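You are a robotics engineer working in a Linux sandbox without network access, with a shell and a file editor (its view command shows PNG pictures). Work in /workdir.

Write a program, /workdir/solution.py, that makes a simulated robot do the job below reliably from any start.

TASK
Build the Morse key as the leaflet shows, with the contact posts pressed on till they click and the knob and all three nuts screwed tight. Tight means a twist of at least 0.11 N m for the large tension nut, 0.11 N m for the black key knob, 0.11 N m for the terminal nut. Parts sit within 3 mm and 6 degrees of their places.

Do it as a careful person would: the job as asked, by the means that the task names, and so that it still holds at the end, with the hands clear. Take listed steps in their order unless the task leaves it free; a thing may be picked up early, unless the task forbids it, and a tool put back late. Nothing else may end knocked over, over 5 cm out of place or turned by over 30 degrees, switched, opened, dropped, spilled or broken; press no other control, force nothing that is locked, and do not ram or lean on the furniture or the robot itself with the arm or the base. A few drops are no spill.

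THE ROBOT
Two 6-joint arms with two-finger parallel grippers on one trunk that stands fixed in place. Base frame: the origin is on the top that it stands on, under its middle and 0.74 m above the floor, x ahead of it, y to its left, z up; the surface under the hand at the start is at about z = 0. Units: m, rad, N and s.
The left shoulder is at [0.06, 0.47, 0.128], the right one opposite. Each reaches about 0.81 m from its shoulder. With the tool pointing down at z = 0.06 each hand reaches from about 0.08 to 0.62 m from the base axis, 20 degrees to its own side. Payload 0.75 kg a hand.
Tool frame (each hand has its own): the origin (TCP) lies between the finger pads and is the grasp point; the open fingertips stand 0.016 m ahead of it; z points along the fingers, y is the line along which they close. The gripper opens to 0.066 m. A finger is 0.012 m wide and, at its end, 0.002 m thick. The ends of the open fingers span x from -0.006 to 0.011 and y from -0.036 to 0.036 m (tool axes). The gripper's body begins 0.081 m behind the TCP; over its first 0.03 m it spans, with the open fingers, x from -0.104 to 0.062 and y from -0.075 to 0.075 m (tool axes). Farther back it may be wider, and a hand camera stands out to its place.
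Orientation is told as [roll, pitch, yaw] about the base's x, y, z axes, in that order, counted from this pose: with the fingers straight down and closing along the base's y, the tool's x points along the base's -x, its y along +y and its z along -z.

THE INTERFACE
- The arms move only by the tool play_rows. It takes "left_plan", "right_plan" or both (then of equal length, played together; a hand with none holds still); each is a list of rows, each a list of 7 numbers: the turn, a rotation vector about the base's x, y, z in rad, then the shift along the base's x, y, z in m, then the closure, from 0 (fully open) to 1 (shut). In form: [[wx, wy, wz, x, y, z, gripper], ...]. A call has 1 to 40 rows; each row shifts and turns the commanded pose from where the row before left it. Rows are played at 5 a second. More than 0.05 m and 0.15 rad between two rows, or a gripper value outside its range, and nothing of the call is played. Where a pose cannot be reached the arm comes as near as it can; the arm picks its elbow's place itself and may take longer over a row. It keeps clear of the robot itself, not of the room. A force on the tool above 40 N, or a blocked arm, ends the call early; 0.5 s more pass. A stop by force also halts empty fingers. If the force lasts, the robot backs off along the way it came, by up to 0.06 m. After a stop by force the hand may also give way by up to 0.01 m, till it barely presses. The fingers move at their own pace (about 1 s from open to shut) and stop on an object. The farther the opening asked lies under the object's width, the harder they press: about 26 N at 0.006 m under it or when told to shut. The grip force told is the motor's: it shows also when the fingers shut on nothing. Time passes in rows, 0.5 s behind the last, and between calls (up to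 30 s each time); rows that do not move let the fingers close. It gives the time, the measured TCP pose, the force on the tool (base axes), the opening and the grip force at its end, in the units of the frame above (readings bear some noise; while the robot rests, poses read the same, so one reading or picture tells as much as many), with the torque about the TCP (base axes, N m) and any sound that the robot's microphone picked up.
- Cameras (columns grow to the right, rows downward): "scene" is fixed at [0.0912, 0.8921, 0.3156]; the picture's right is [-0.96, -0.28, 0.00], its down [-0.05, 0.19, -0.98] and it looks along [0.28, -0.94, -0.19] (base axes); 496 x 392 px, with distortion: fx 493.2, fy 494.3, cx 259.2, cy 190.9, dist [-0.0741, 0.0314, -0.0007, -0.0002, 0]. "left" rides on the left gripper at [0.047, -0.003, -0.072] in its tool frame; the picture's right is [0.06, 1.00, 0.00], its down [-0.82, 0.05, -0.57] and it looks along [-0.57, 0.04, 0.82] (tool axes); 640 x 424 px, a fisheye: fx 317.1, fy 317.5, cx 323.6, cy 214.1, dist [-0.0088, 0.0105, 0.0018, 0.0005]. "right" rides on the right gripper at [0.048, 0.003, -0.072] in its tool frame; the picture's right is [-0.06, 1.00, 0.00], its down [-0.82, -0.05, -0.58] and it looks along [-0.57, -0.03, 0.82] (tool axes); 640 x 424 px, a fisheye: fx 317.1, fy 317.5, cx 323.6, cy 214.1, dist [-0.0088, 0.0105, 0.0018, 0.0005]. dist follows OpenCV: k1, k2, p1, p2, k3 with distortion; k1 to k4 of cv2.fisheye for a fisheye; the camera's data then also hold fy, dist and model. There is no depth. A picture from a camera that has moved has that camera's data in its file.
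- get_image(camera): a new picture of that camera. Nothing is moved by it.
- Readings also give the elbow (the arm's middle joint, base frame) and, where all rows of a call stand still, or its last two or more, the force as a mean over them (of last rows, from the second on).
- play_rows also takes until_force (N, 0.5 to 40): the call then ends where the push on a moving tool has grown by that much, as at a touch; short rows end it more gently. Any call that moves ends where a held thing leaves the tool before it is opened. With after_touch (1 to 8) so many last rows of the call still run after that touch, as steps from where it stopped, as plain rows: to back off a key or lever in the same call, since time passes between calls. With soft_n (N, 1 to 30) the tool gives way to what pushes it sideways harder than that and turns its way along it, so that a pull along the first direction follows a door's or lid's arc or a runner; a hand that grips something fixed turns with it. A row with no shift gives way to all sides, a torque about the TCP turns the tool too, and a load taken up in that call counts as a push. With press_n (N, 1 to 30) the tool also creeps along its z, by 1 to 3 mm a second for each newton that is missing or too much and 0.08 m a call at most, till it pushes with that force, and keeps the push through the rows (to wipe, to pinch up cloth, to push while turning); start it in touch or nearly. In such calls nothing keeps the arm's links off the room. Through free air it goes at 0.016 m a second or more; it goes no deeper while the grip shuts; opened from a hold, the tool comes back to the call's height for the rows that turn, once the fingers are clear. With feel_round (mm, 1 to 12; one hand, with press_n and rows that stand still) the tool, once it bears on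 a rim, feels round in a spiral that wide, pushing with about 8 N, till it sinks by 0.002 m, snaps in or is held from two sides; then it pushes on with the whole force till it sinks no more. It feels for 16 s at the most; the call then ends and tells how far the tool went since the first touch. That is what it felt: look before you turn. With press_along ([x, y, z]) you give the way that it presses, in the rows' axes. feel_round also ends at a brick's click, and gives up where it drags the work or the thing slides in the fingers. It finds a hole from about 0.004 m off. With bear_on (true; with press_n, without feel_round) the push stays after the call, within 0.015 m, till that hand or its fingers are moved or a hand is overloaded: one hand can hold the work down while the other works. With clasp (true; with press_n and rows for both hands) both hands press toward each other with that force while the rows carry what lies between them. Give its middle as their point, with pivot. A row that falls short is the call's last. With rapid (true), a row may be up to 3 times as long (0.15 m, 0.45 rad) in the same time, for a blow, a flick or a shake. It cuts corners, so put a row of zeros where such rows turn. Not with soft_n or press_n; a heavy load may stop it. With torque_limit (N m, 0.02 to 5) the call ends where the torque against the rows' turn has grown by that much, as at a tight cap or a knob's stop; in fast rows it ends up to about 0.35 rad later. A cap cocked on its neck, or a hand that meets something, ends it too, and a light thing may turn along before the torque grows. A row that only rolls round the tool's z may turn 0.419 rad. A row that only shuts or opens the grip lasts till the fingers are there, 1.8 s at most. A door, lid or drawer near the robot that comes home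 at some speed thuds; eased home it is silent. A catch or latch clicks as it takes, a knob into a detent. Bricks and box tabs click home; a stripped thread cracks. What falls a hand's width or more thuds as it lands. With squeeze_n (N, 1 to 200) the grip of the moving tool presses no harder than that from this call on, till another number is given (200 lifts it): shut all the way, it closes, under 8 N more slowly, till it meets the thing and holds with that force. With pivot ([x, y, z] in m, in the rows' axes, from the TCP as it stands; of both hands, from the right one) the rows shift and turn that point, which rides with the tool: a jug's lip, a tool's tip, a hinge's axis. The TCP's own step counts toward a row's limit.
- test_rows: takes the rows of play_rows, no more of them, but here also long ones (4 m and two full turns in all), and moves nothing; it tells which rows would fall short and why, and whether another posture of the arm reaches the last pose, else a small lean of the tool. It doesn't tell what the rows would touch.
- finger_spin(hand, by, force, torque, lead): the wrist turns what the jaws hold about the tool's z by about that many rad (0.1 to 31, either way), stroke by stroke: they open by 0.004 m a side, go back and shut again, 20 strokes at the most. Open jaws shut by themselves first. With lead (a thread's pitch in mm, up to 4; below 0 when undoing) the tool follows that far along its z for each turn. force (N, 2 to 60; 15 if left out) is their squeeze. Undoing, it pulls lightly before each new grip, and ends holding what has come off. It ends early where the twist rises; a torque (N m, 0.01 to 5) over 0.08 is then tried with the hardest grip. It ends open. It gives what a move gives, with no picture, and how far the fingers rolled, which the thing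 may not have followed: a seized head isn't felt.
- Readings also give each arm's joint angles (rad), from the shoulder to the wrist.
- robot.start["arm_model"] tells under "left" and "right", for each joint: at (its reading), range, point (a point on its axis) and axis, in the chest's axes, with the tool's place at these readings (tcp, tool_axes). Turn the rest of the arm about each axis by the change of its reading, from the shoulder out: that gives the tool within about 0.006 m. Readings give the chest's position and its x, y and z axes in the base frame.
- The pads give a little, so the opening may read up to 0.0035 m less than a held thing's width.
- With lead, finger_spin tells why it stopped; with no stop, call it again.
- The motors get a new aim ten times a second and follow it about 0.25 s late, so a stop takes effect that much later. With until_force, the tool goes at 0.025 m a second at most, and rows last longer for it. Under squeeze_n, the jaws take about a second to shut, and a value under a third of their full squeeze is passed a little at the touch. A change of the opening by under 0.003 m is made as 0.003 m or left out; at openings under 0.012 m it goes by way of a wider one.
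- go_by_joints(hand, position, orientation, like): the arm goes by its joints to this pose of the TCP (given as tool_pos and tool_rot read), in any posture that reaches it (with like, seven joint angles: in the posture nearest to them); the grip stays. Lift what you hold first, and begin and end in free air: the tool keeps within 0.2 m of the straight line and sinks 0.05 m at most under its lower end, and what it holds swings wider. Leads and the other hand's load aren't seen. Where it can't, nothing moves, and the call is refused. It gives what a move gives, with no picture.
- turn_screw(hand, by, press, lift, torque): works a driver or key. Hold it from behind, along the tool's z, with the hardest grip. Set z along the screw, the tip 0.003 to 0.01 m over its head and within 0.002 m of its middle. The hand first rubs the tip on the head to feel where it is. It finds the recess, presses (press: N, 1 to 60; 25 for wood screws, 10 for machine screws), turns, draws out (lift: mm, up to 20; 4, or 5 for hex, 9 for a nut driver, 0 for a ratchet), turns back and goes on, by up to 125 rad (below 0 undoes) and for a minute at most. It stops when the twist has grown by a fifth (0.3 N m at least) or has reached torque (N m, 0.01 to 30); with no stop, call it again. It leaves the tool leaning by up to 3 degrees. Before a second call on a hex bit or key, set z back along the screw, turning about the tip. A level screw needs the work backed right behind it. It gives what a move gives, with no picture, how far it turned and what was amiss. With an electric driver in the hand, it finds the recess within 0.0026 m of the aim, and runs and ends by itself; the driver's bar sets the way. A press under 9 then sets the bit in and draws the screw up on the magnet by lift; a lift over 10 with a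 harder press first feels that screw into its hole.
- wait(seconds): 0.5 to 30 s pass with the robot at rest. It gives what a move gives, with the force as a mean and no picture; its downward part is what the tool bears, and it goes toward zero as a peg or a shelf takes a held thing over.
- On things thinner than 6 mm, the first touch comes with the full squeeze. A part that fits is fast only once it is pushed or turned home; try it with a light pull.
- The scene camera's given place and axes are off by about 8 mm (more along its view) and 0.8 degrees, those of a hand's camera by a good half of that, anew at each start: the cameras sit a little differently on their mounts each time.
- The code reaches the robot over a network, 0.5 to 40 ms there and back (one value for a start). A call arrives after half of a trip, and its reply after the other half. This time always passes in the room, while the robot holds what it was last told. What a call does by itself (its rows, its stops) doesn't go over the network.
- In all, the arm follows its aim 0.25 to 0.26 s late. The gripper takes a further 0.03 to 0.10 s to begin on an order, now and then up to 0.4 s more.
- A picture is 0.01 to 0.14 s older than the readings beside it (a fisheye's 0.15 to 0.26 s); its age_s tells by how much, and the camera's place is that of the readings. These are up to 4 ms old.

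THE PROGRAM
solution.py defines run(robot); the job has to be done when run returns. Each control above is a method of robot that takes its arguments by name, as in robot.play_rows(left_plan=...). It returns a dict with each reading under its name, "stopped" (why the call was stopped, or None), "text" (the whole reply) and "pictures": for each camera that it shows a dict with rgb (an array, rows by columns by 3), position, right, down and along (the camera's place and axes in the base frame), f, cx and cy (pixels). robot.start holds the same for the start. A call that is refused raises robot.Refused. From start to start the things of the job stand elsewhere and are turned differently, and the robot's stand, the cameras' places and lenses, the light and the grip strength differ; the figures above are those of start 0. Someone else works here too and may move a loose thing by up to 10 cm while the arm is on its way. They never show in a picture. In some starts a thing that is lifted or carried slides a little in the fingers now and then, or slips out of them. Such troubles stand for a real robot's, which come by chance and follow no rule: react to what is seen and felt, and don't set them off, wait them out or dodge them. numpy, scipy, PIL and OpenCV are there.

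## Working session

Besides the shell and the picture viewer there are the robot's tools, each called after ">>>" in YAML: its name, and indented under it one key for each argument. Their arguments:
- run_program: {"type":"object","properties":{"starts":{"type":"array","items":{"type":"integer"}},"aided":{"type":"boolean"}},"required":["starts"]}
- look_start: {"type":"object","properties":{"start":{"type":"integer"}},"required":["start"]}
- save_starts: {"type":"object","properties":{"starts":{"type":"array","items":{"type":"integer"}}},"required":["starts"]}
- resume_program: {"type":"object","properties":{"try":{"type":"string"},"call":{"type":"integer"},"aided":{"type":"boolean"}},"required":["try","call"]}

Start 0 reads:
clock: 0.0
left_tool_pos: [0.3663, 0.3892, 0.2784]
left_tool_rot: [0.003, 0.007, 0.0]
left_ft_force: [0.3, 0.0, -0.3]
left_torque: [0.0, -0.03, -0.01]
left_finger_gap: 0.066
left_grasp_force: 0.0
left_joint angles: [0.26, -0.124, 0.0, 1.545, -0.002, 1.73, 0.258]
left_elbow: [0.081, 0.4639, 0.4329]
right_tool_pos: [0.2895, 0.0029, 0.2238]
right_tool_rot: [-0.012, 0.007, 0.004]
right_ft_force: [-0.7, 0.6, 0.2]
right_torque: [-0.08, -0.01, -0.01]
right_finger_gap: 0.066
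right_grasp_force: 0.1
right_joint angles: [1.119, 0.824, 0.0, 0.278, 0.002, 2.054, 1.115]
right_elbow: [0.1739, -0.2351, 0.2879]
chest position: [-0.0001, -0.0002, 0.128]
chest axes: [[1.0, 0.0004, 0.0], [-0.0004, 1.0, 0.0], [0.0, 0.0, 1.0]]
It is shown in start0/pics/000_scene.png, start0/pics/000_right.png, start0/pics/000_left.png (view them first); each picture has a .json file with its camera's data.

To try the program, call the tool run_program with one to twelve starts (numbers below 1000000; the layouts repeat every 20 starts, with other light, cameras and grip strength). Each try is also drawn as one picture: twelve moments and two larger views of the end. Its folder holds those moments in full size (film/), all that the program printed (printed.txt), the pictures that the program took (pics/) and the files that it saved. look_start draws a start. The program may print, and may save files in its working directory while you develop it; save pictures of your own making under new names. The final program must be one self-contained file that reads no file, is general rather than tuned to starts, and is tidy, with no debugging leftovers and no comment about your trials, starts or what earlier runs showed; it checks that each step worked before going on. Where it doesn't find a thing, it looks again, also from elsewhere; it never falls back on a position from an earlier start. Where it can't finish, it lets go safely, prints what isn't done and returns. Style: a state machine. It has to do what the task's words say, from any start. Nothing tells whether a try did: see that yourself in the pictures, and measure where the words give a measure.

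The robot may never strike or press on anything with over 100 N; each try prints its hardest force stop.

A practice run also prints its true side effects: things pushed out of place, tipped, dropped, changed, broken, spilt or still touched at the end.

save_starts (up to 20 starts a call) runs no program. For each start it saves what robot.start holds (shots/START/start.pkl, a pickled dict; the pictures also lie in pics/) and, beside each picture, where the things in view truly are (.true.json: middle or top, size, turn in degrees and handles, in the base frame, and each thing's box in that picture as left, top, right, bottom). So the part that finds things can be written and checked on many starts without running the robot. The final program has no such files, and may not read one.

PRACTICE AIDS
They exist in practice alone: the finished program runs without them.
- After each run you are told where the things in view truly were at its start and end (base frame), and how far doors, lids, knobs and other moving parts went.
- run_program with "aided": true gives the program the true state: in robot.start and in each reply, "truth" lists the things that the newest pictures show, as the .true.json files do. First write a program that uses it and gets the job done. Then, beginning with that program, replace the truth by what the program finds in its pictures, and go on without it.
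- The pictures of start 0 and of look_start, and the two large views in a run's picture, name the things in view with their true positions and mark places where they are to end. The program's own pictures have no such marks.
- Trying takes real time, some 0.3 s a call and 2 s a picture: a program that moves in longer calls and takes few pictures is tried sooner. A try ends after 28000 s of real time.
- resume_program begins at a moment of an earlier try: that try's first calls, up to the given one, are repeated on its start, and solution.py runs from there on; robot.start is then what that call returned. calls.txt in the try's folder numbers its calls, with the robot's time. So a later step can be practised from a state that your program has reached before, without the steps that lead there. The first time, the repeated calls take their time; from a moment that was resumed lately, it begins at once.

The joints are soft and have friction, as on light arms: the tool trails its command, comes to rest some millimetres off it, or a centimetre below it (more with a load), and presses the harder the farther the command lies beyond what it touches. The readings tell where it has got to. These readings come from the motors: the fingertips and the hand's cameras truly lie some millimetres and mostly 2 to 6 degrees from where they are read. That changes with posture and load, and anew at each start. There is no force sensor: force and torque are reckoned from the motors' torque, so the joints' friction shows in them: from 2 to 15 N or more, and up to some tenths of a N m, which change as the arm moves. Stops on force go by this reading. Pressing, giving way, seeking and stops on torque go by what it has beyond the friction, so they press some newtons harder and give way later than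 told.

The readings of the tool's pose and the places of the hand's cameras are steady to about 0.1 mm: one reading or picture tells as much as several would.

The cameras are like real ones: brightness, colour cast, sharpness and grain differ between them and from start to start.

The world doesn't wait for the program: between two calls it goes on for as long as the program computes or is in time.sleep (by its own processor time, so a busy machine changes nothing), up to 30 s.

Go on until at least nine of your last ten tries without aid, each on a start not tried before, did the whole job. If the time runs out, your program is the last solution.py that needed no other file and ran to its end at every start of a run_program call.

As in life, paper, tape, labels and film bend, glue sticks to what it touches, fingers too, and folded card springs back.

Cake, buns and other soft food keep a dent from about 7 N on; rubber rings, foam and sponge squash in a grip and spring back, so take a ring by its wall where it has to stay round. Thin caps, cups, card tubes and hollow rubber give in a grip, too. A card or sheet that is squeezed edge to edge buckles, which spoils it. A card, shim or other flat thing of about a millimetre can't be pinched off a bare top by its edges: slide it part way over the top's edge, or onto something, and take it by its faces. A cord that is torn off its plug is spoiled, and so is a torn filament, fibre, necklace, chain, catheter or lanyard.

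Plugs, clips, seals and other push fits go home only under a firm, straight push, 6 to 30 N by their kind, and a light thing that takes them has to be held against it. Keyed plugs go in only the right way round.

```bash
cd /workdir; ls -laR . | head -50; nproc; free -g; python3 -V; pip list 2>/dev/null | head -100
```

```text
.:
total 16
drwxr-xr-x  4 agent agent 4096 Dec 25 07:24 .
drwxr-xr-x 22 root  root  4096 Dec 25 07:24 ..
drwxr-xr-x  2 agent agent 4096 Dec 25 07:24 pics
drwxr-xr-x  3 agent agent 4096 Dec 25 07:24 start0

./pics:
total 8
drwxr-xr-x 2 agent agent 4096 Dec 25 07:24 .
drwxr-xr-x 4 agent agent 4096 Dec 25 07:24 ..

./start0:
total 12
drwxr-xr-x 3 agent agent 4096 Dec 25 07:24 .
drwxr-xr-x 4 agent agent 4096 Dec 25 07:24 ..
drwxr-xr-x 2 agent agent 4096 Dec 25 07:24 pics

./start0/pics:
total 1048
drwxr-xr-x 2 agent agent   4096 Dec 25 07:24 .
drwxr-xr-x 3 agent agent   4096 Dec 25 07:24 ..
-rw-r--r-- 1 agent agent    270 Jan  1  1970 000_left.json
-rw-r--r-- 1 agent agent 386148 Jan  1  1970 000_left.png
-rw-r--r-- 1 agent agent    274 Jan  1  1970 000_right.json
-rw-r--r-- 1 agent agent 334094 Jan  1  1970 000_right.png
-rw-r--r-- 1 agent agent    278 Jan  1  1970 000_scene.json
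-rw-r--r-- 1 agent agent 325029 Jan  1  1970 000_scene.png
2
               total        used        free      shared  buff/cache   available
Mem:               3           0           3           0           0           3
Swap:              0           0           0
Python 3.13.15
```

View /workdir/start0/pics/000_scene.png

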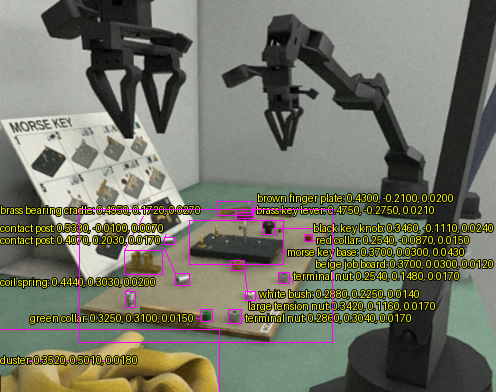

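View /workdir/start0/pics/000_right.png

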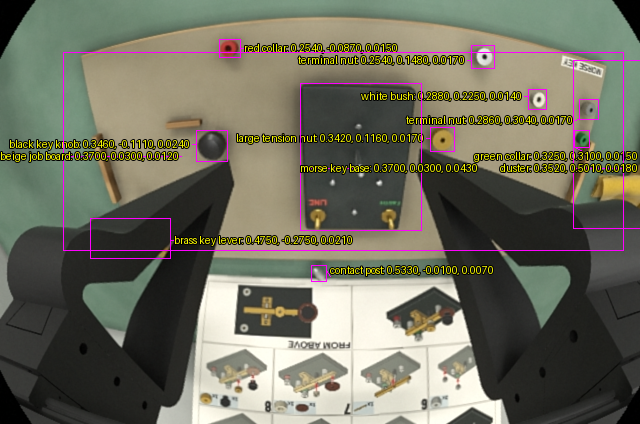

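View /workdir/start0/pics/000_left.png

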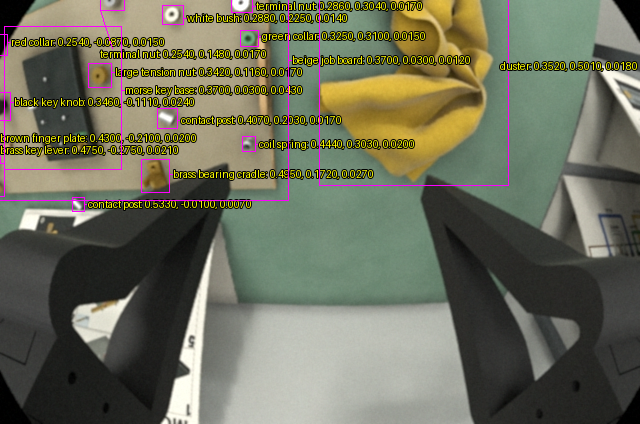

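>>> save_starts:
  starts: [0,1,2,3,4,5,6,7,8,9,10,11,12,13,14,15,16,17,18,19]

```text
shots/0: start.pkl, pics/000_scene.true.json, pics/000_right.true.json, pics/000_left.true.json
shots/1: start.pkl, pics/000_scene.true.json, pics/000_right.true.json, pics/000_left.true.json
shots/2: start.pkl, pics/000_scene.true.json, pics/000_right.true.json, pics/000_left.true.json
shots/3: start.pkl, pics/000_scene.true.json, pics/000_right.true.json, pics/000_left.true.json
shots/4: start.pkl, pics/000_scene.true.json, pics/000_right.true.json, pics/000_left.true.json
shots/5: start.pkl, pics/000_scene.true.json, pics/000_right.true.json, pics/000_left.true.json
shots/6: start.pkl, pics/000_scene.true.json, pics/000_right.true.json, pics/000_left.true.json
shots/7: start.pkl, pics/000_scene.true.json, pics/000_right.true.json, pics/000_left.true.json
shots/8: start.pkl, pics/000_scene.true.json, pics/000_right.true.json, pics/000_left.true.json
shots/9: start.pkl, pics/000_scene.true.json, pics/000_right.true.json, pics/000_left.true.json
shots/10: start.pkl, pics/000_scene.true.json, pics/000_right.true.json, pics/000_left.true.json
shots/11: start.pkl, pics/000_scene.true.json, pics/000_right.true.json, pics/000_left.true.json
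shots/12: start.pkl, pics/000_scene.true.json, pics/000_right.true.json, pics/000_left.true.json
shots/13: start.pkl, pics/000_scene.true.json, pics/000_right.true.json, pics/000_left.true.json
shots/14: start.pkl, pics/000_scene.true.json, pics/000_right.true.json, pics/000_left.true.json
shots/15: start.pkl, pics/000_scene.true.json, pics/000_right.true.json, pics/000_left.true.json
shots/16: start.pkl, pics/000_scene.true.json, pics/000_right.true.json, pics/000_left.true.json
shots/17: start.pkl, pics/000_scene.true.json, pics/000_right.true.json, pics/000_left.true.json
shots/18: start.pkl, pics/000_scene.true.json, pics/000_right.true.json, pics/000_left.true.json
shots/19: start.pkl, pics/000_scene.true.json, pics/000_right.true.json, pics/000_left.true.json
```

```bash
cd /workdir; cat start0/pics/*.json; python3 -c "
import numpy, scipy, cv2, PIL; print(numpy.__version__, scipy.__version__, cv2.__version__, PIL.__version__)"; python3 -c "help('modules')" 2>/dev/null | tail -80; which gcc g++ cc clang
```

```text
{"position": [0.3192, 0.386, 0.3501], "right": [-0.061, 0.9982, 0.0037], "down": [0.8215, 0.0481, 0.568], "along": [0.5669, 0.0378, -0.823], "f": 317.1, "cx": 323.6, "cy": 214.1, "fy": 317.5, "dist": [-0.0088, 0.0105, 0.0018, 0.0005], "model": "fisheye", "age_s": 0.233}{"position": [0.2421, 0.0062, 0.295], "right": [0.0554, 0.9983, -0.0136], "down": [0.8213, -0.0378, 0.5694], "along": [0.5679, -0.0426, -0.822], "f": 317.1, "cx": 323.6, "cy": 214.1, "fy": 317.5, "dist": [-0.0088, 0.0105, 0.0018, 0.0005], "model": "fisheye", "age_s": 0.197}{"position": [0.0912, 0.8921, 0.3156], "right": [-0.9595, -0.2817, 0.0], "down": [-0.0547, 0.1864, -0.981], "along": [0.2763, -0.9412, -0.1942], "f": 493.2, "cx": 259.2, "cy": 190.9, "fy": 494.3, "dist": [-0.0741, 0.0314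, -0.0007, -0.0002, 0], "model": "radial", "age_s": 0.092}2.3.5 1.16.1 4.12.0 12.3.0
__future__          _string             fileinput           resource
__hello__           _strptime           fnmatch             rlcompleter
__phello__          _struct             fractions           robot_link
_abc                _suggestions        fsspec              runpy
_aix_support        _symtable           ftplib              sched
_android_support    _sysconfig          functools           scipy
_apple_support      _sysconfigdata__linux_x86_64-linux-gnu gc                  secrets
_ast                _testbuffer         genericpath         select
_asyncio            _testcapi           getopt              selectors
_bisect             _testclinic         getpass             shelve
_blake2             _testclinic_limited gettext             shlex
_bz2                _testexternalinspection glfw                shutil
_codecs             _testimportmultiple glob                signal
_codecs_cn          _testinternalcapi   graphlib            site
_codecs_hk          _testlimitedcapi    grp                 smtplib
_codecs_iso2022     _testmultiphase     gzip                socket
_codecs_jp          _testsinglephase    hashlib             socketserver
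_codecs_kr          _thread             heapq               sqlite3
_codecs_tw          _threading_local    hmac                sre_compile
_collections        _tokenize           html                sre_constants
_collections_abc    _tracemalloc        http                sre_parse
_colorize           _typing             idlelib             ssl
_compat_pickle      _uuid               imaplib             stat
_compression        _warnings           importlib           statistics
_contextvars        _weakref            importlib_resources string
_csv                _weakrefset         inspect             stringprep
_ctypes             _xxtestfuzz         io                  struct
_ctypes_test        _zoneinfo           ipaddress           subprocess
_curses             abc                 itertools           symtable
_curses_panel       absl                json                sys
_datetime           antigravity         keyword             sysconfig
_dbm                argparse            linecache           syslog
_decimal            array               locale              tabnanny
_elementtree        ast                 logging             tarfile
_functools          asyncio             lzma                tempfile
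_gdbm               atexit              mailbox             termios
_hashlib            base64              marshal             test
_heapq              bdb                 math                textwrap
_imp                binascii            mimetypes           this
_interpchannels     bisect              mmap                threading
_interpqueues       builtins            modulefinder        time
_interpreters       bz2                 mujoco              timeit
_io                 cProfile            multiprocessing     tkinter
_ios_support        calendar            netrc               token
_json               cmath               ntpath              tokenize
_locale             cmd                 nturl2path          tomllib
_lsprof             code                numbers             trace
_lzma               codecs              numpy               traceback
_markupbase         codeop              opcode              tracemalloc
_md5                collections         operator            tty
_multibytecodec     colorsys            optparse            turtle
_multiprocessing    compileall          os                  turtledemo
_opcode             concurrent          pathlib             types
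_opcode_metadata    configparser        pdb                 typing
_operator           contextlib          pickle              typing_extensions
_osx_support        contextvars         pickletools         unicodedata
_pickle             copy                pkgutil             unittest
_posixshmem         copyreg             platform            urllib
_posixsubprocess    csv                 plistlib            uuid
_py_abc             ctypes              poplib              venv
_pydatetime         curses              posix               warnings
_pydecimal          cv2                 posixpath           wave
_pyio               dataclasses         pprint              weakref
_pylong             datetime            profile             webbrowser
_pyrepl             dbm                 pstats              wsgiref
_queue              decimal             pty                 xml
_random             difflib             pwd                 xmlrpc
_sha1               dis                 py_compile          xxlimited
_sha2               doctest             pyclbr              xxlimited_35
_sha3               email               pydoc               xxsubtype
_signal             encodings           pydoc_data          zipapp
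_sitebuiltins       ensurepip           pyexpat             zipfile
_socket             enum                queue               zipimport
_sqlite3            errno               quopri              zipp
_sre                etils               random              zlib
_ssl                faulthandler        re                  zoneinfo

Enter any module name to get more help.  Or, type "modules spam" to search
for modules whose name or summary contain the string "spam".
which: no gcc in (/usr/local/sbin:/usr/local/bin:/usr/sbin:/usr/bin:/sbin:/bin)
which: no g++ in (/usr/local/sbin:/usr/local/bin:/usr/sbin:/usr/bin:/sbin:/bin)
which: no cc in (/usr/local/sbin:/usr/local/bin:/usr/sbin:/usr/bin:/sbin:/bin)
which: no clang in (/usr/local/sbin:/usr/local/bin:/usr/sbin:/usr/bin:/sbin:/bin)
```

```bash
cd /workdir; ls -R shots/0; python3 -c "
import pickle, json
d=pickle.load(open('shots/0/start.pkl','rb'))
for k,v in d.items():
    if k=='pictures':
        for c,p in v.items(): print(c,{a:(b if a!='rgb' else b.shape) for a,b in p.items()})
    else: print(k,':',v)
"; for c in scene right left; do cat shots/0/pics/000_$c.true.json; echo; done
```

```text
shots/0:
pics
start.pkl

shots/0/pics:
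000_left.json
000_left.png
000_left.true.json
000_right.json
000_right.png
000_right.true.json
000_scene.json
000_scene.png
000_scene.true.json
stopped : None
text : clock: 0.0
left_tool_pos: [0.3663, 0.3892, 0.2784]
left_tool_rot: [0.003, 0.007, 0.0]
left_ft_force: [0.3, 0.0, -0.3]
left_torque: [0.0, -0.03, -0.01]
left_finger_gap: 0.066
left_grasp_force: 0.0
left_joint angles: [0.26, -0.124, 0.0, 1.545, -0.002, 1.73, 0.258]
left_elbow: [0.081, 0.4639, 0.4329]
right_tool_pos: [0.2895, 0.0029, 0.2238]
right_tool_rot: [-0.012, 0.007, 0.004]
right_ft_force: [-0.7, 0.6, 0.2]
right_torque: [-0.08, -0.01, -0.01]
right_finger_gap: 0.066
right_grasp_force: 0.1
right_joint angles: [1.119, 0.824, 0.0, 0.278, 0.002, 2.054, 1.115]
right_elbow: [0.1739, -0.2351, 0.2879]
chest position: [-0.0001, -0.0002, 0.128]
chest axes: [[1.0, 0.0004, 0.0], [-0.0004, 1.0, 0.0], [0.0, 0.0, 1.0]]
clock : 0.0
left_tool_pos : [0.3663, 0.3892, 0.2784]
left_tool_rot : [0.003, 0.007, 0.0]
left_ft_force : [0.3, 0.0, -0.3]
left_torque : [0.0, -0.03, -0.01]
left_finger_gap : 0.066
left_grasp_force : 0.0
left_joint angles : [0.26, -0.124, 0.0, 1.545, -0.002, 1.73, 0.258]
left_elbow : [0.081, 0.4639, 0.4329]
right_tool_pos : [0.2895, 0.0029, 0.2238]
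right_tool_rot : [-0.012, 0.007, 0.004]
right_ft_force : [-0.7, 0.6, 0.2]
right_torque : [-0.08, -0.01, -0.01]
right_finger_gap : 0.066
right_grasp_force : 0.1
right_joint angles : [1.119, 0.824, 0.0, 0.278, 0.002, 2.054, 1.115]
right_elbow : [0.1739, -0.2351, 0.2879]
chest position : [-0.0001, -0.0002, 0.128]
chest axes : [[1.0, 0.0004, 0.0], [-0.0004, 1.0, 0.0], [0.0, 0.0, 1.0]]
scene {'position': array([0.0912, 0.8921, 0.3156]), 'right': array([-0.9595, -0.2817,  0.    ]), 'down': array([-0.0547,  0.1864, -0.981 ]), 'along': array([ 0.2763, -0.9412, -0.1942]), 'f': 493.2, 'cx': 259.2, 'cy': 190.9, 'fy': 494.3, 'dist': array([-0.0741,  0.0314, -0.0007, -0.0002,  0.    ]), 'model': 'radial', 'age_s': 0.092, 'rgb': (392, 496, 3)}
right {'position': array([0.2421, 0.0062, 0.295 ]), 'right': array([ 0.0554,  0.9983, -0.0136]), 'down': array([ 0.8213, -0.0378,  0.5694]), 'along': array([ 0.5679, -0.0426, -0.822 ]), 'f': 317.1, 'cx': 323.6, 'cy': 214.1, 'fy': 317.5, 'dist': array([-0.0088,  0.0105,  0.0018,  0.0005]), 'model': 'fisheye', 'age_s': 0.197, 'rgb': (424, 640, 3)}
left {'position': array([0.3192, 0.386 , 0.3501]), 'right': array([-0.061 ,  0.9982,  0.0037]), 'down': array([0.8215, 0.0481, 0.568 ]), 'along': array([ 0.5669,  0.0378, -0.823 ]), 'f': 317.1, 'cx': 323.6, 'cy': 214.1, 'fy': 317.5, 'dist': array([-0.0088,  0.0105,  0.0018,  0.0005]), 'model': 'fisheye', 'age_s': 0.233, 'rgb': (424, 640, 3)}
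arm_model : {'left': {'at': [0.25988, -0.12409, 0.0, 1.54479, -0.00175, 1.73032, 0.25883], 'range': [[-3.05433, 3.05433], [-1.81514, 1.22173], [0.0, 0.0], [0.03491, 3.10669], [-3.05433, 3.05433], [-1.8326, 2.19911], [-3.05433, 3.05433]], 'point': [[0.06, 0.47, -0.048], [0.06, 0.47, 0.0], [0.06, 0.47, 0.0], [0.0812, 0.4644, 0.3051], [0.2723, 0.4136, 0.335], [0.3679, 0.3882, 0.35], [0.367, 0.3886, 0.2453]], 'axis': [[0.0, 0.0, -1.0], [0.2569, 0.9664, 0.0], [0.0, 0.0, 0.0], [0.2569, 0.9664, 0.0], [-0.9556, 0.254, -0.1497], [0.2566, 0.9665, 0.0018], [0.0084, -0.0041, 1.0]], 'slides': [False, False, False, False, False, False, False], 'tcp': [0.3663, 0.389, 0.1503], 'tool_axes': [[-1.0, -0.0001, 0.0076], [-0.0001, 1.0, 0.0041], [-0.0076, 0.0041, -1.0]]}, 'right': {'at': [1.11841, 0.82449, 0.0, 0.27751, 0.00105, 2.0539, 1.11474], 'range': [[-3.05433, 3.05433], [-1.81514, 1.22173], [0.0, 0.0], [0.03491, 3.10669], [-3.05433, 3.05433], [-1.8326, 2.19911], [-3.05433, 3.05433]], 'point': [[0.06, -0.47, -0.048], [0.06, -0.47, 0.0], [0.06, -0.47, 0.0], [0.174, -0.2355, 0.16], [0.252, -0.075, 0.2503], [0.291, 0.0052, 0.2955], [0.2902, 0.0039, 0.1907]], 'axis': [[0.0, 0.0, 1.0], [-0.8994, 0.4371, 0.0], [0.0, 0.0, 0.0], [-0.8994, 0.4371, 0.0], [0.39, 0.8024, 0.4517], [-0.8996, 0.4367, 0.0009], [-0.0071, -0.0125, -0.9999]], 'slides': [False, False, False, False, False, False, False], 'tcp': [0.2896, 0.0027, 0.0958], 'tool_axes': [[-1.0, -0.0033, 0.0064], [-0.0033, 0.9999, -0.0125], [-0.0063, -0.0125, -0.9999]]}}
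{"time_s": 0.0, "things": [{"name": "brass bearing cradle", "centre": [0.495, 0.172, 0.027], "size": [0.06, 0.02, 0.033], "yaw": -175.0, "tilt": 0, "foot_top_z": [0.01, 0.043], "box": [124, 250, 162, 274]}, {"name": "coil spring", "centre": [0.444, 0.303, 0.02], "size": [0.012, 0.012, 0.02], "yaw": -106.0, "tilt": 0, "foot_top_z": [0.01, 0.03], "box": [125, 291, 135, 307]}, {"name": "brass key lever", "centre": [0.475, -0.275, 0.021], "size": [0.034, 0.14, 0.024], "yaw": -14.0, "tilt": 8, "foot_top_z": [0.0, 0.043], "box": [217, 201, 252, 215]}, {"name": "white bush", "centre": [0.288, 0.225, 0.014], "size": [0.016, 0.016, 0.008], "yaw": -96.0, "tilt": 0, "foot_top_z": [0.01, 0.018], "box": [245, 291, 255, 300]}, {"name": "brown finger plate", "centre": [0.43, -0.21, 0.02], "size": [0.04, 0.04, 0.004], "yaw": -90.0, "tilt": 0, "foot_top_z": [0.018, 0.023], "box": [236, 212, 253, 218]}, {"name": "green collar", "centre": [0.325, 0.31, 0.015], "size": [0.015, 0.015, 0.01], "yaw": 23.0, "tilt": 0, "foot_top_z": [0.01, 0.02], "box": [200, 309, 212, 321]}, {"name": "red collar", "centre": [0.254, -0.087, 0.015], "size": [0.015, 0.015, 0.01], "yaw": -18.0, "tilt": 0, "foot_top_z": [0.01, 0.02], "box": [304, 234, 312, 241]}, {"name": "contact post", "centre": [0.407, 0.203, 0.017], "size": [0.014, 0.014, 0.02], "yaw": -119.0, "tilt": 91, "foot_top_z": [0.01, 0.024], "box": [175, 273, 189, 285]}, {"name": "contact post", "centre": [0.533, -0.01, 0.007], "size": [0.014, 0.014, 0.02], "yaw": -57.0, "tilt": 90, "foot_top_z": [-0.003, 0.017], "box": [164, 237, 174, 244]}, {"name": "large tension nut", "centre": [0.342, 0.116, 0.017], "size": [0.022, 0.021, 0.013], "yaw": -87.0, "tilt": 0, "foot_top_z": [0.01, 0.023], "box": [231, 260, 244, 270]}, {"name": "black key knob", "centre":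 [0.346, -0.111, 0.024], "size": [0.027, 0.027, 0.028], "yaw": 8.0, "tilt": 0, "foot_top_z": [0.01, 0.039], "box": [262, 220, 275, 234]}, {"name": "terminal nut", "centre": [0.254, 0.148, 0.017], "size": [0.017, 0.016, 0.013], "yaw": 58.0, "tilt": 0, "foot_top_z": [0.01, 0.023], "box": [278, 272, 289, 283]}, {"name": "terminal nut", "centre": [0.286, 0.304, 0.017], "size": [0.017, 0.016, 0.013], "yaw": 135.0, "tilt": 0, "foot_top_z": [0.01, 0.023], "box": [228, 309, 241, 323]}, {"name": "morse key base", "centre": [0.37, 0.03, 0.043], "size": [0.104, 0.156, 0.065], "yaw": -90.0, "tilt": 0, "foot_top_z": [0.01, 0.075], "box": [189, 220, 283, 264]}, {"name": "beige job board", "centre": [0.37, 0.03, 0.012], "size": [0.6, 0.28, 0.024], "yaw": -90.0, "tilt": 0, "foot_top_z": [0.0, 0.024], "box": [79, 209, 332, 342]}, {"name": "duster", "centre": [0.352, 0.501, 0.018], "corners": [[0.23, 0.528, 0.007], [0.413, 0.384, 0.002], [0.5, 0.507, 0.001], [0.326, 0.575, 0.001]], "top_z": 0.064, "own_corners": [[0.282, 0.476, 0.001], [0.23, 0.528, 0.007], [0.5, 0.507, 0.001], [0.378, 0.386, 0.001]], "lies_open": 0.28, "box": [-1, 329, 219, 397]}]}
{"time_s": 0.0, "things": [{"name": "brass bearing cradle", "centre": [0.495, 0.172, 0.027], "size": [0.06, 0.02, 0.033], "yaw": -175.0, "tilt": 0, "foot_top_z": [0.01, 0.043]}, {"name": "coil spring", "centre": [0.444, 0.303, 0.02], "size": [0.012, 0.012, 0.02], "yaw": -106.0, "tilt": 0, "foot_top_z": [0.01, 0.03]}, {"name": "brass key lever", "centre": [0.475, -0.275, 0.021], "size": [0.034, 0.14, 0.024], "yaw": -14.0, "tilt": 8, "foot_top_z": [0.0, 0.043], "box": [90, 218, 170, 258]}, {"name": "white bush", "centre": [0.288, 0.225, 0.014], "size": [0.016, 0.016, 0.008], "yaw": -96.0, "tilt": 0, "foot_top_z": [0.01, 0.018], "box": [528, 89,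 546, 109]}, {"name": "brown finger plate", "centre": [0.43, -0.21, 0.02], "size": [0.04, 0.04, 0.004], "yaw": -90.0, "tilt": 0, "foot_top_z": [0.018, 0.023]}, {"name": "green collar", "centre": [0.325, 0.31, 0.015], "size": [0.015, 0.015, 0.01], "yaw": 23.0, "tilt": 0, "foot_top_z": [0.01, 0.02], "box": [574, 130, 589, 147]}, {"name": "red collar", "centre": [0.254, -0.087, 0.015], "size": [0.015, 0.015, 0.01], "yaw": -18.0, "tilt": 0, "foot_top_z": [0.01, 0.02], "box": [219, 39, 240, 57]}, {"name": "contact post", "centre": [0.407, 0.203, 0.017], "size": [0.014, 0.014, 0.02], "yaw": -119.0, "tilt": 91, "foot_top_z": [0.01, 0.024]}, {"name": "contact post", "centre": [0.533, -0.01, 0.007], "size": [0.014, 0.014, 0.02], "yaw": -57.0, "tilt": 90, "foot_top_z": [-0.003, 0.017], "box": [311, 265, 326, 281]}, {"name": "large tension nut", "centre": [0.342, 0.116, 0.017], "size": [0.022, 0.021, 0.013], "yaw": -87.0, "tilt": 0, "foot_top_z": [0.01, 0.023], "box": [430, 127, 454, 151]}, {"name": "black key knob", "centre": [0.346, -0.111, 0.024], "size": [0.027, 0.027, 0.028], "yaw": 8.0, "tilt": 0, "foot_top_z": [0.01, 0.039], "box": [196, 130, 227, 161]}, {"name": "terminal nut", "centre": [0.254, 0.148, 0.017], "size": [0.017, 0.016, 0.013], "yaw": 58.0, "tilt": 0, "foot_top_z": [0.01, 0.023], "box": [471, 45, 494, 68]}, {"name": "terminal nut", "centre": [0.286, 0.304, 0.017], "size": [0.017, 0.016, 0.013], "yaw": 135.0, "tilt": 0, "foot_top_z": [0.01, 0.023], "box": [579, 99, 598, 119]}, {"name": "morse key base", "centre": [0.37, 0.03, 0.043], "size": [0.104, 0.156, 0.065], "yaw": -90.0, "tilt": 0, "foot_top_z": [0.01, 0.075], "box": [300, 83, 421, 230]}, {"name": "beige job board", "centre": [0.37, 0.03, 0.012], "size": [0.6, 0.28, 0.024], "yaw": -90.0, "tilt": 0, "foot_top_z":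 [0.0, 0.024], "box": [63, 52, 623, 250]}, {"name": "duster", "centre": [0.352, 0.501, 0.018], "corners": [[0.23, 0.528, 0.007], [0.413, 0.384, 0.002], [0.5, 0.507, 0.001], [0.326, 0.575, 0.001]], "top_z": 0.064, "own_corners": [[0.282, 0.476, 0.001], [0.23, 0.528, 0.007], [0.5, 0.507, 0.001], [0.378, 0.386, 0.001]], "lies_open": 0.28, "box": [573, 60, 687, 228]}]}
{"time_s": 0.0, "things": [{"name": "brass bearing cradle", "centre": [0.495, 0.172, 0.027], "size": [0.06, 0.02, 0.033], "yaw": -175.0, "tilt": 0, "foot_top_z": [0.01, 0.043], "box": [141, 159, 169, 192]}, {"name": "coil spring", "centre": [0.444, 0.303, 0.02], "size": [0.012, 0.012, 0.02], "yaw": -106.0, "tilt": 0, "foot_top_z": [0.01, 0.03], "box": [242, 136, 255, 151]}, {"name": "brass key lever", "centre": [0.475, -0.275, 0.021], "size": [0.034, 0.14, 0.024], "yaw": -14.0, "tilt": 8, "foot_top_z": [0.0, 0.043], "box": [-37, 163, 4, 196]}, {"name": "white bush", "centre": [0.288, 0.225, 0.014], "size": [0.016, 0.016, 0.008], "yaw": -96.0, "tilt": 0, "foot_top_z": [0.01, 0.018], "box": [162, 5, 183, 24]}, {"name": "brown finger plate", "centre": [0.43, -0.21, 0.02], "size": [0.04, 0.04, 0.004], "yaw": -90.0, "tilt": 0, "foot_top_z": [0.018, 0.023], "box": [-21, 145, -3, 171]}, {"name": "green collar", "centre": [0.325, 0.31, 0.015], "size": [0.015, 0.015, 0.01], "yaw": 23.0, "tilt": 0, "foot_top_z": [0.01, 0.02], "box": [240, 30, 258, 46]}, {"name": "red collar", "centre": [0.254, -0.087, 0.015], "size": [0.015, 0.015, 0.01], "yaw": -18.0, "tilt": 0, "foot_top_z": [0.01, 0.02], "box": [-10, 34, 7, 55]}, {"name": "contact post", "centre": [0.407, 0.203, 0.017], "size": [0.014, 0.014, 0.02], "yaw": -119.0, "tilt": 91, "foot_top_z": [0.01, 0.024], "box": [157, 108, 177, 128]}, {"name": "contact post", "centre":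 [0.533, -0.01, 0.007], "size": [0.014, 0.014, 0.02], "yaw": -57.0, "tilt": 90, "foot_top_z": [-0.003, 0.017], "box": [72, 197, 84, 211]}, {"name": "large tension nut", "centre": [0.342, 0.116, 0.017], "size": [0.022, 0.021, 0.013], "yaw": -87.0, "tilt": 0, "foot_top_z": [0.01, 0.023], "box": [88, 63, 111, 87]}, {"name": "black key knob", "centre": [0.346, -0.111, 0.024], "size": [0.027, 0.027, 0.028], "yaw": 8.0, "tilt": 0, "foot_top_z": [0.01, 0.039], "box": [-13, 92, 10, 120]}, {"name": "terminal nut", "centre": [0.254, 0.148, 0.017], "size": [0.017, 0.016, 0.013], "yaw": 58.0, "tilt": 0, "foot_top_z": [0.01, 0.023], "box": [100, -13, 124, 10]}, {"name": "terminal nut", "centre": [0.286, 0.304, 0.017], "size": [0.017, 0.016, 0.013], "yaw": 135.0, "tilt": 0, "foot_top_z": [0.01, 0.023], "box": [231, -6, 252, 12]}, {"name": "morse key base", "centre": [0.37, 0.03, 0.043], "size": [0.104, 0.156, 0.065], "yaw": -90.0, "tilt": 0, "foot_top_z": [0.01, 0.075], "box": [4, 26, 121, 169]}, {"name": "beige job board", "centre": [0.37, 0.03, 0.012], "size": [0.6, 0.28, 0.024], "yaw": -90.0, "tilt": 0, "foot_top_z": [0.0, 0.024], "box": [-40, -56, 288, 200]}, {"name": "duster", "centre": [0.352, 0.501, 0.018], "corners": [[0.23, 0.528, 0.007], [0.413, 0.384, 0.002], [0.5, 0.507, 0.001], [0.326, 0.575, 0.001]], "top_z": 0.064, "own_corners": [[0.282, 0.476, 0.001], [0.23, 0.528, 0.007], [0.5, 0.507, 0.001], [0.378, 0.386, 0.001]], "lies_open": 0.28, "box": [319, -48, 508, 185]}]}
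```

>>> look_start:
  start: 1

```text
clock: 0.0
left_tool_pos: [0.3518, 0.0473, 0.2244]
left_tool_rot: [0.014, 0.009, 0.0]
left_ft_force: [-1.8, 2.0, -1.5]
left_torque: [-0.06, -0.06, 0.03]
left_finger_gap: 0.0659
left_grasp_force: 0.2
left_joint angles: [0.967, 0.67, 0.0, 0.567, 0.0, 1.92, 0.965]
left_elbow: [0.1921, 0.2781, 0.326]
right_tool_pos: [0.325, -0.2641, 0.2828]
right_tool_rot: [-0.007, 0.009, 0.0]
right_ft_force: [0.5, -0.5, 0.8]
right_torque: [0.02, -0.02, 0.01]
right_finger_gap: 0.0659
right_grasp_force: 0.0
right_joint angles: [0.66, -0.058, 0.0, 1.456, 0.0, 1.756, 0.66]
right_elbow: [0.093, -0.4438, 0.4311]
chest position: [0.0001, -0.0001, 0.128]
chest axes: [[1.0, 0.0, 0.0], [0.0, 1.0, 0.0], [0.0, 0.0, 1.0]]
pictures: runs/002_start1/pics/000_scene.png, runs/002_start1/pics/000_right.png, runs/002_start1/pics/000_left.png
```

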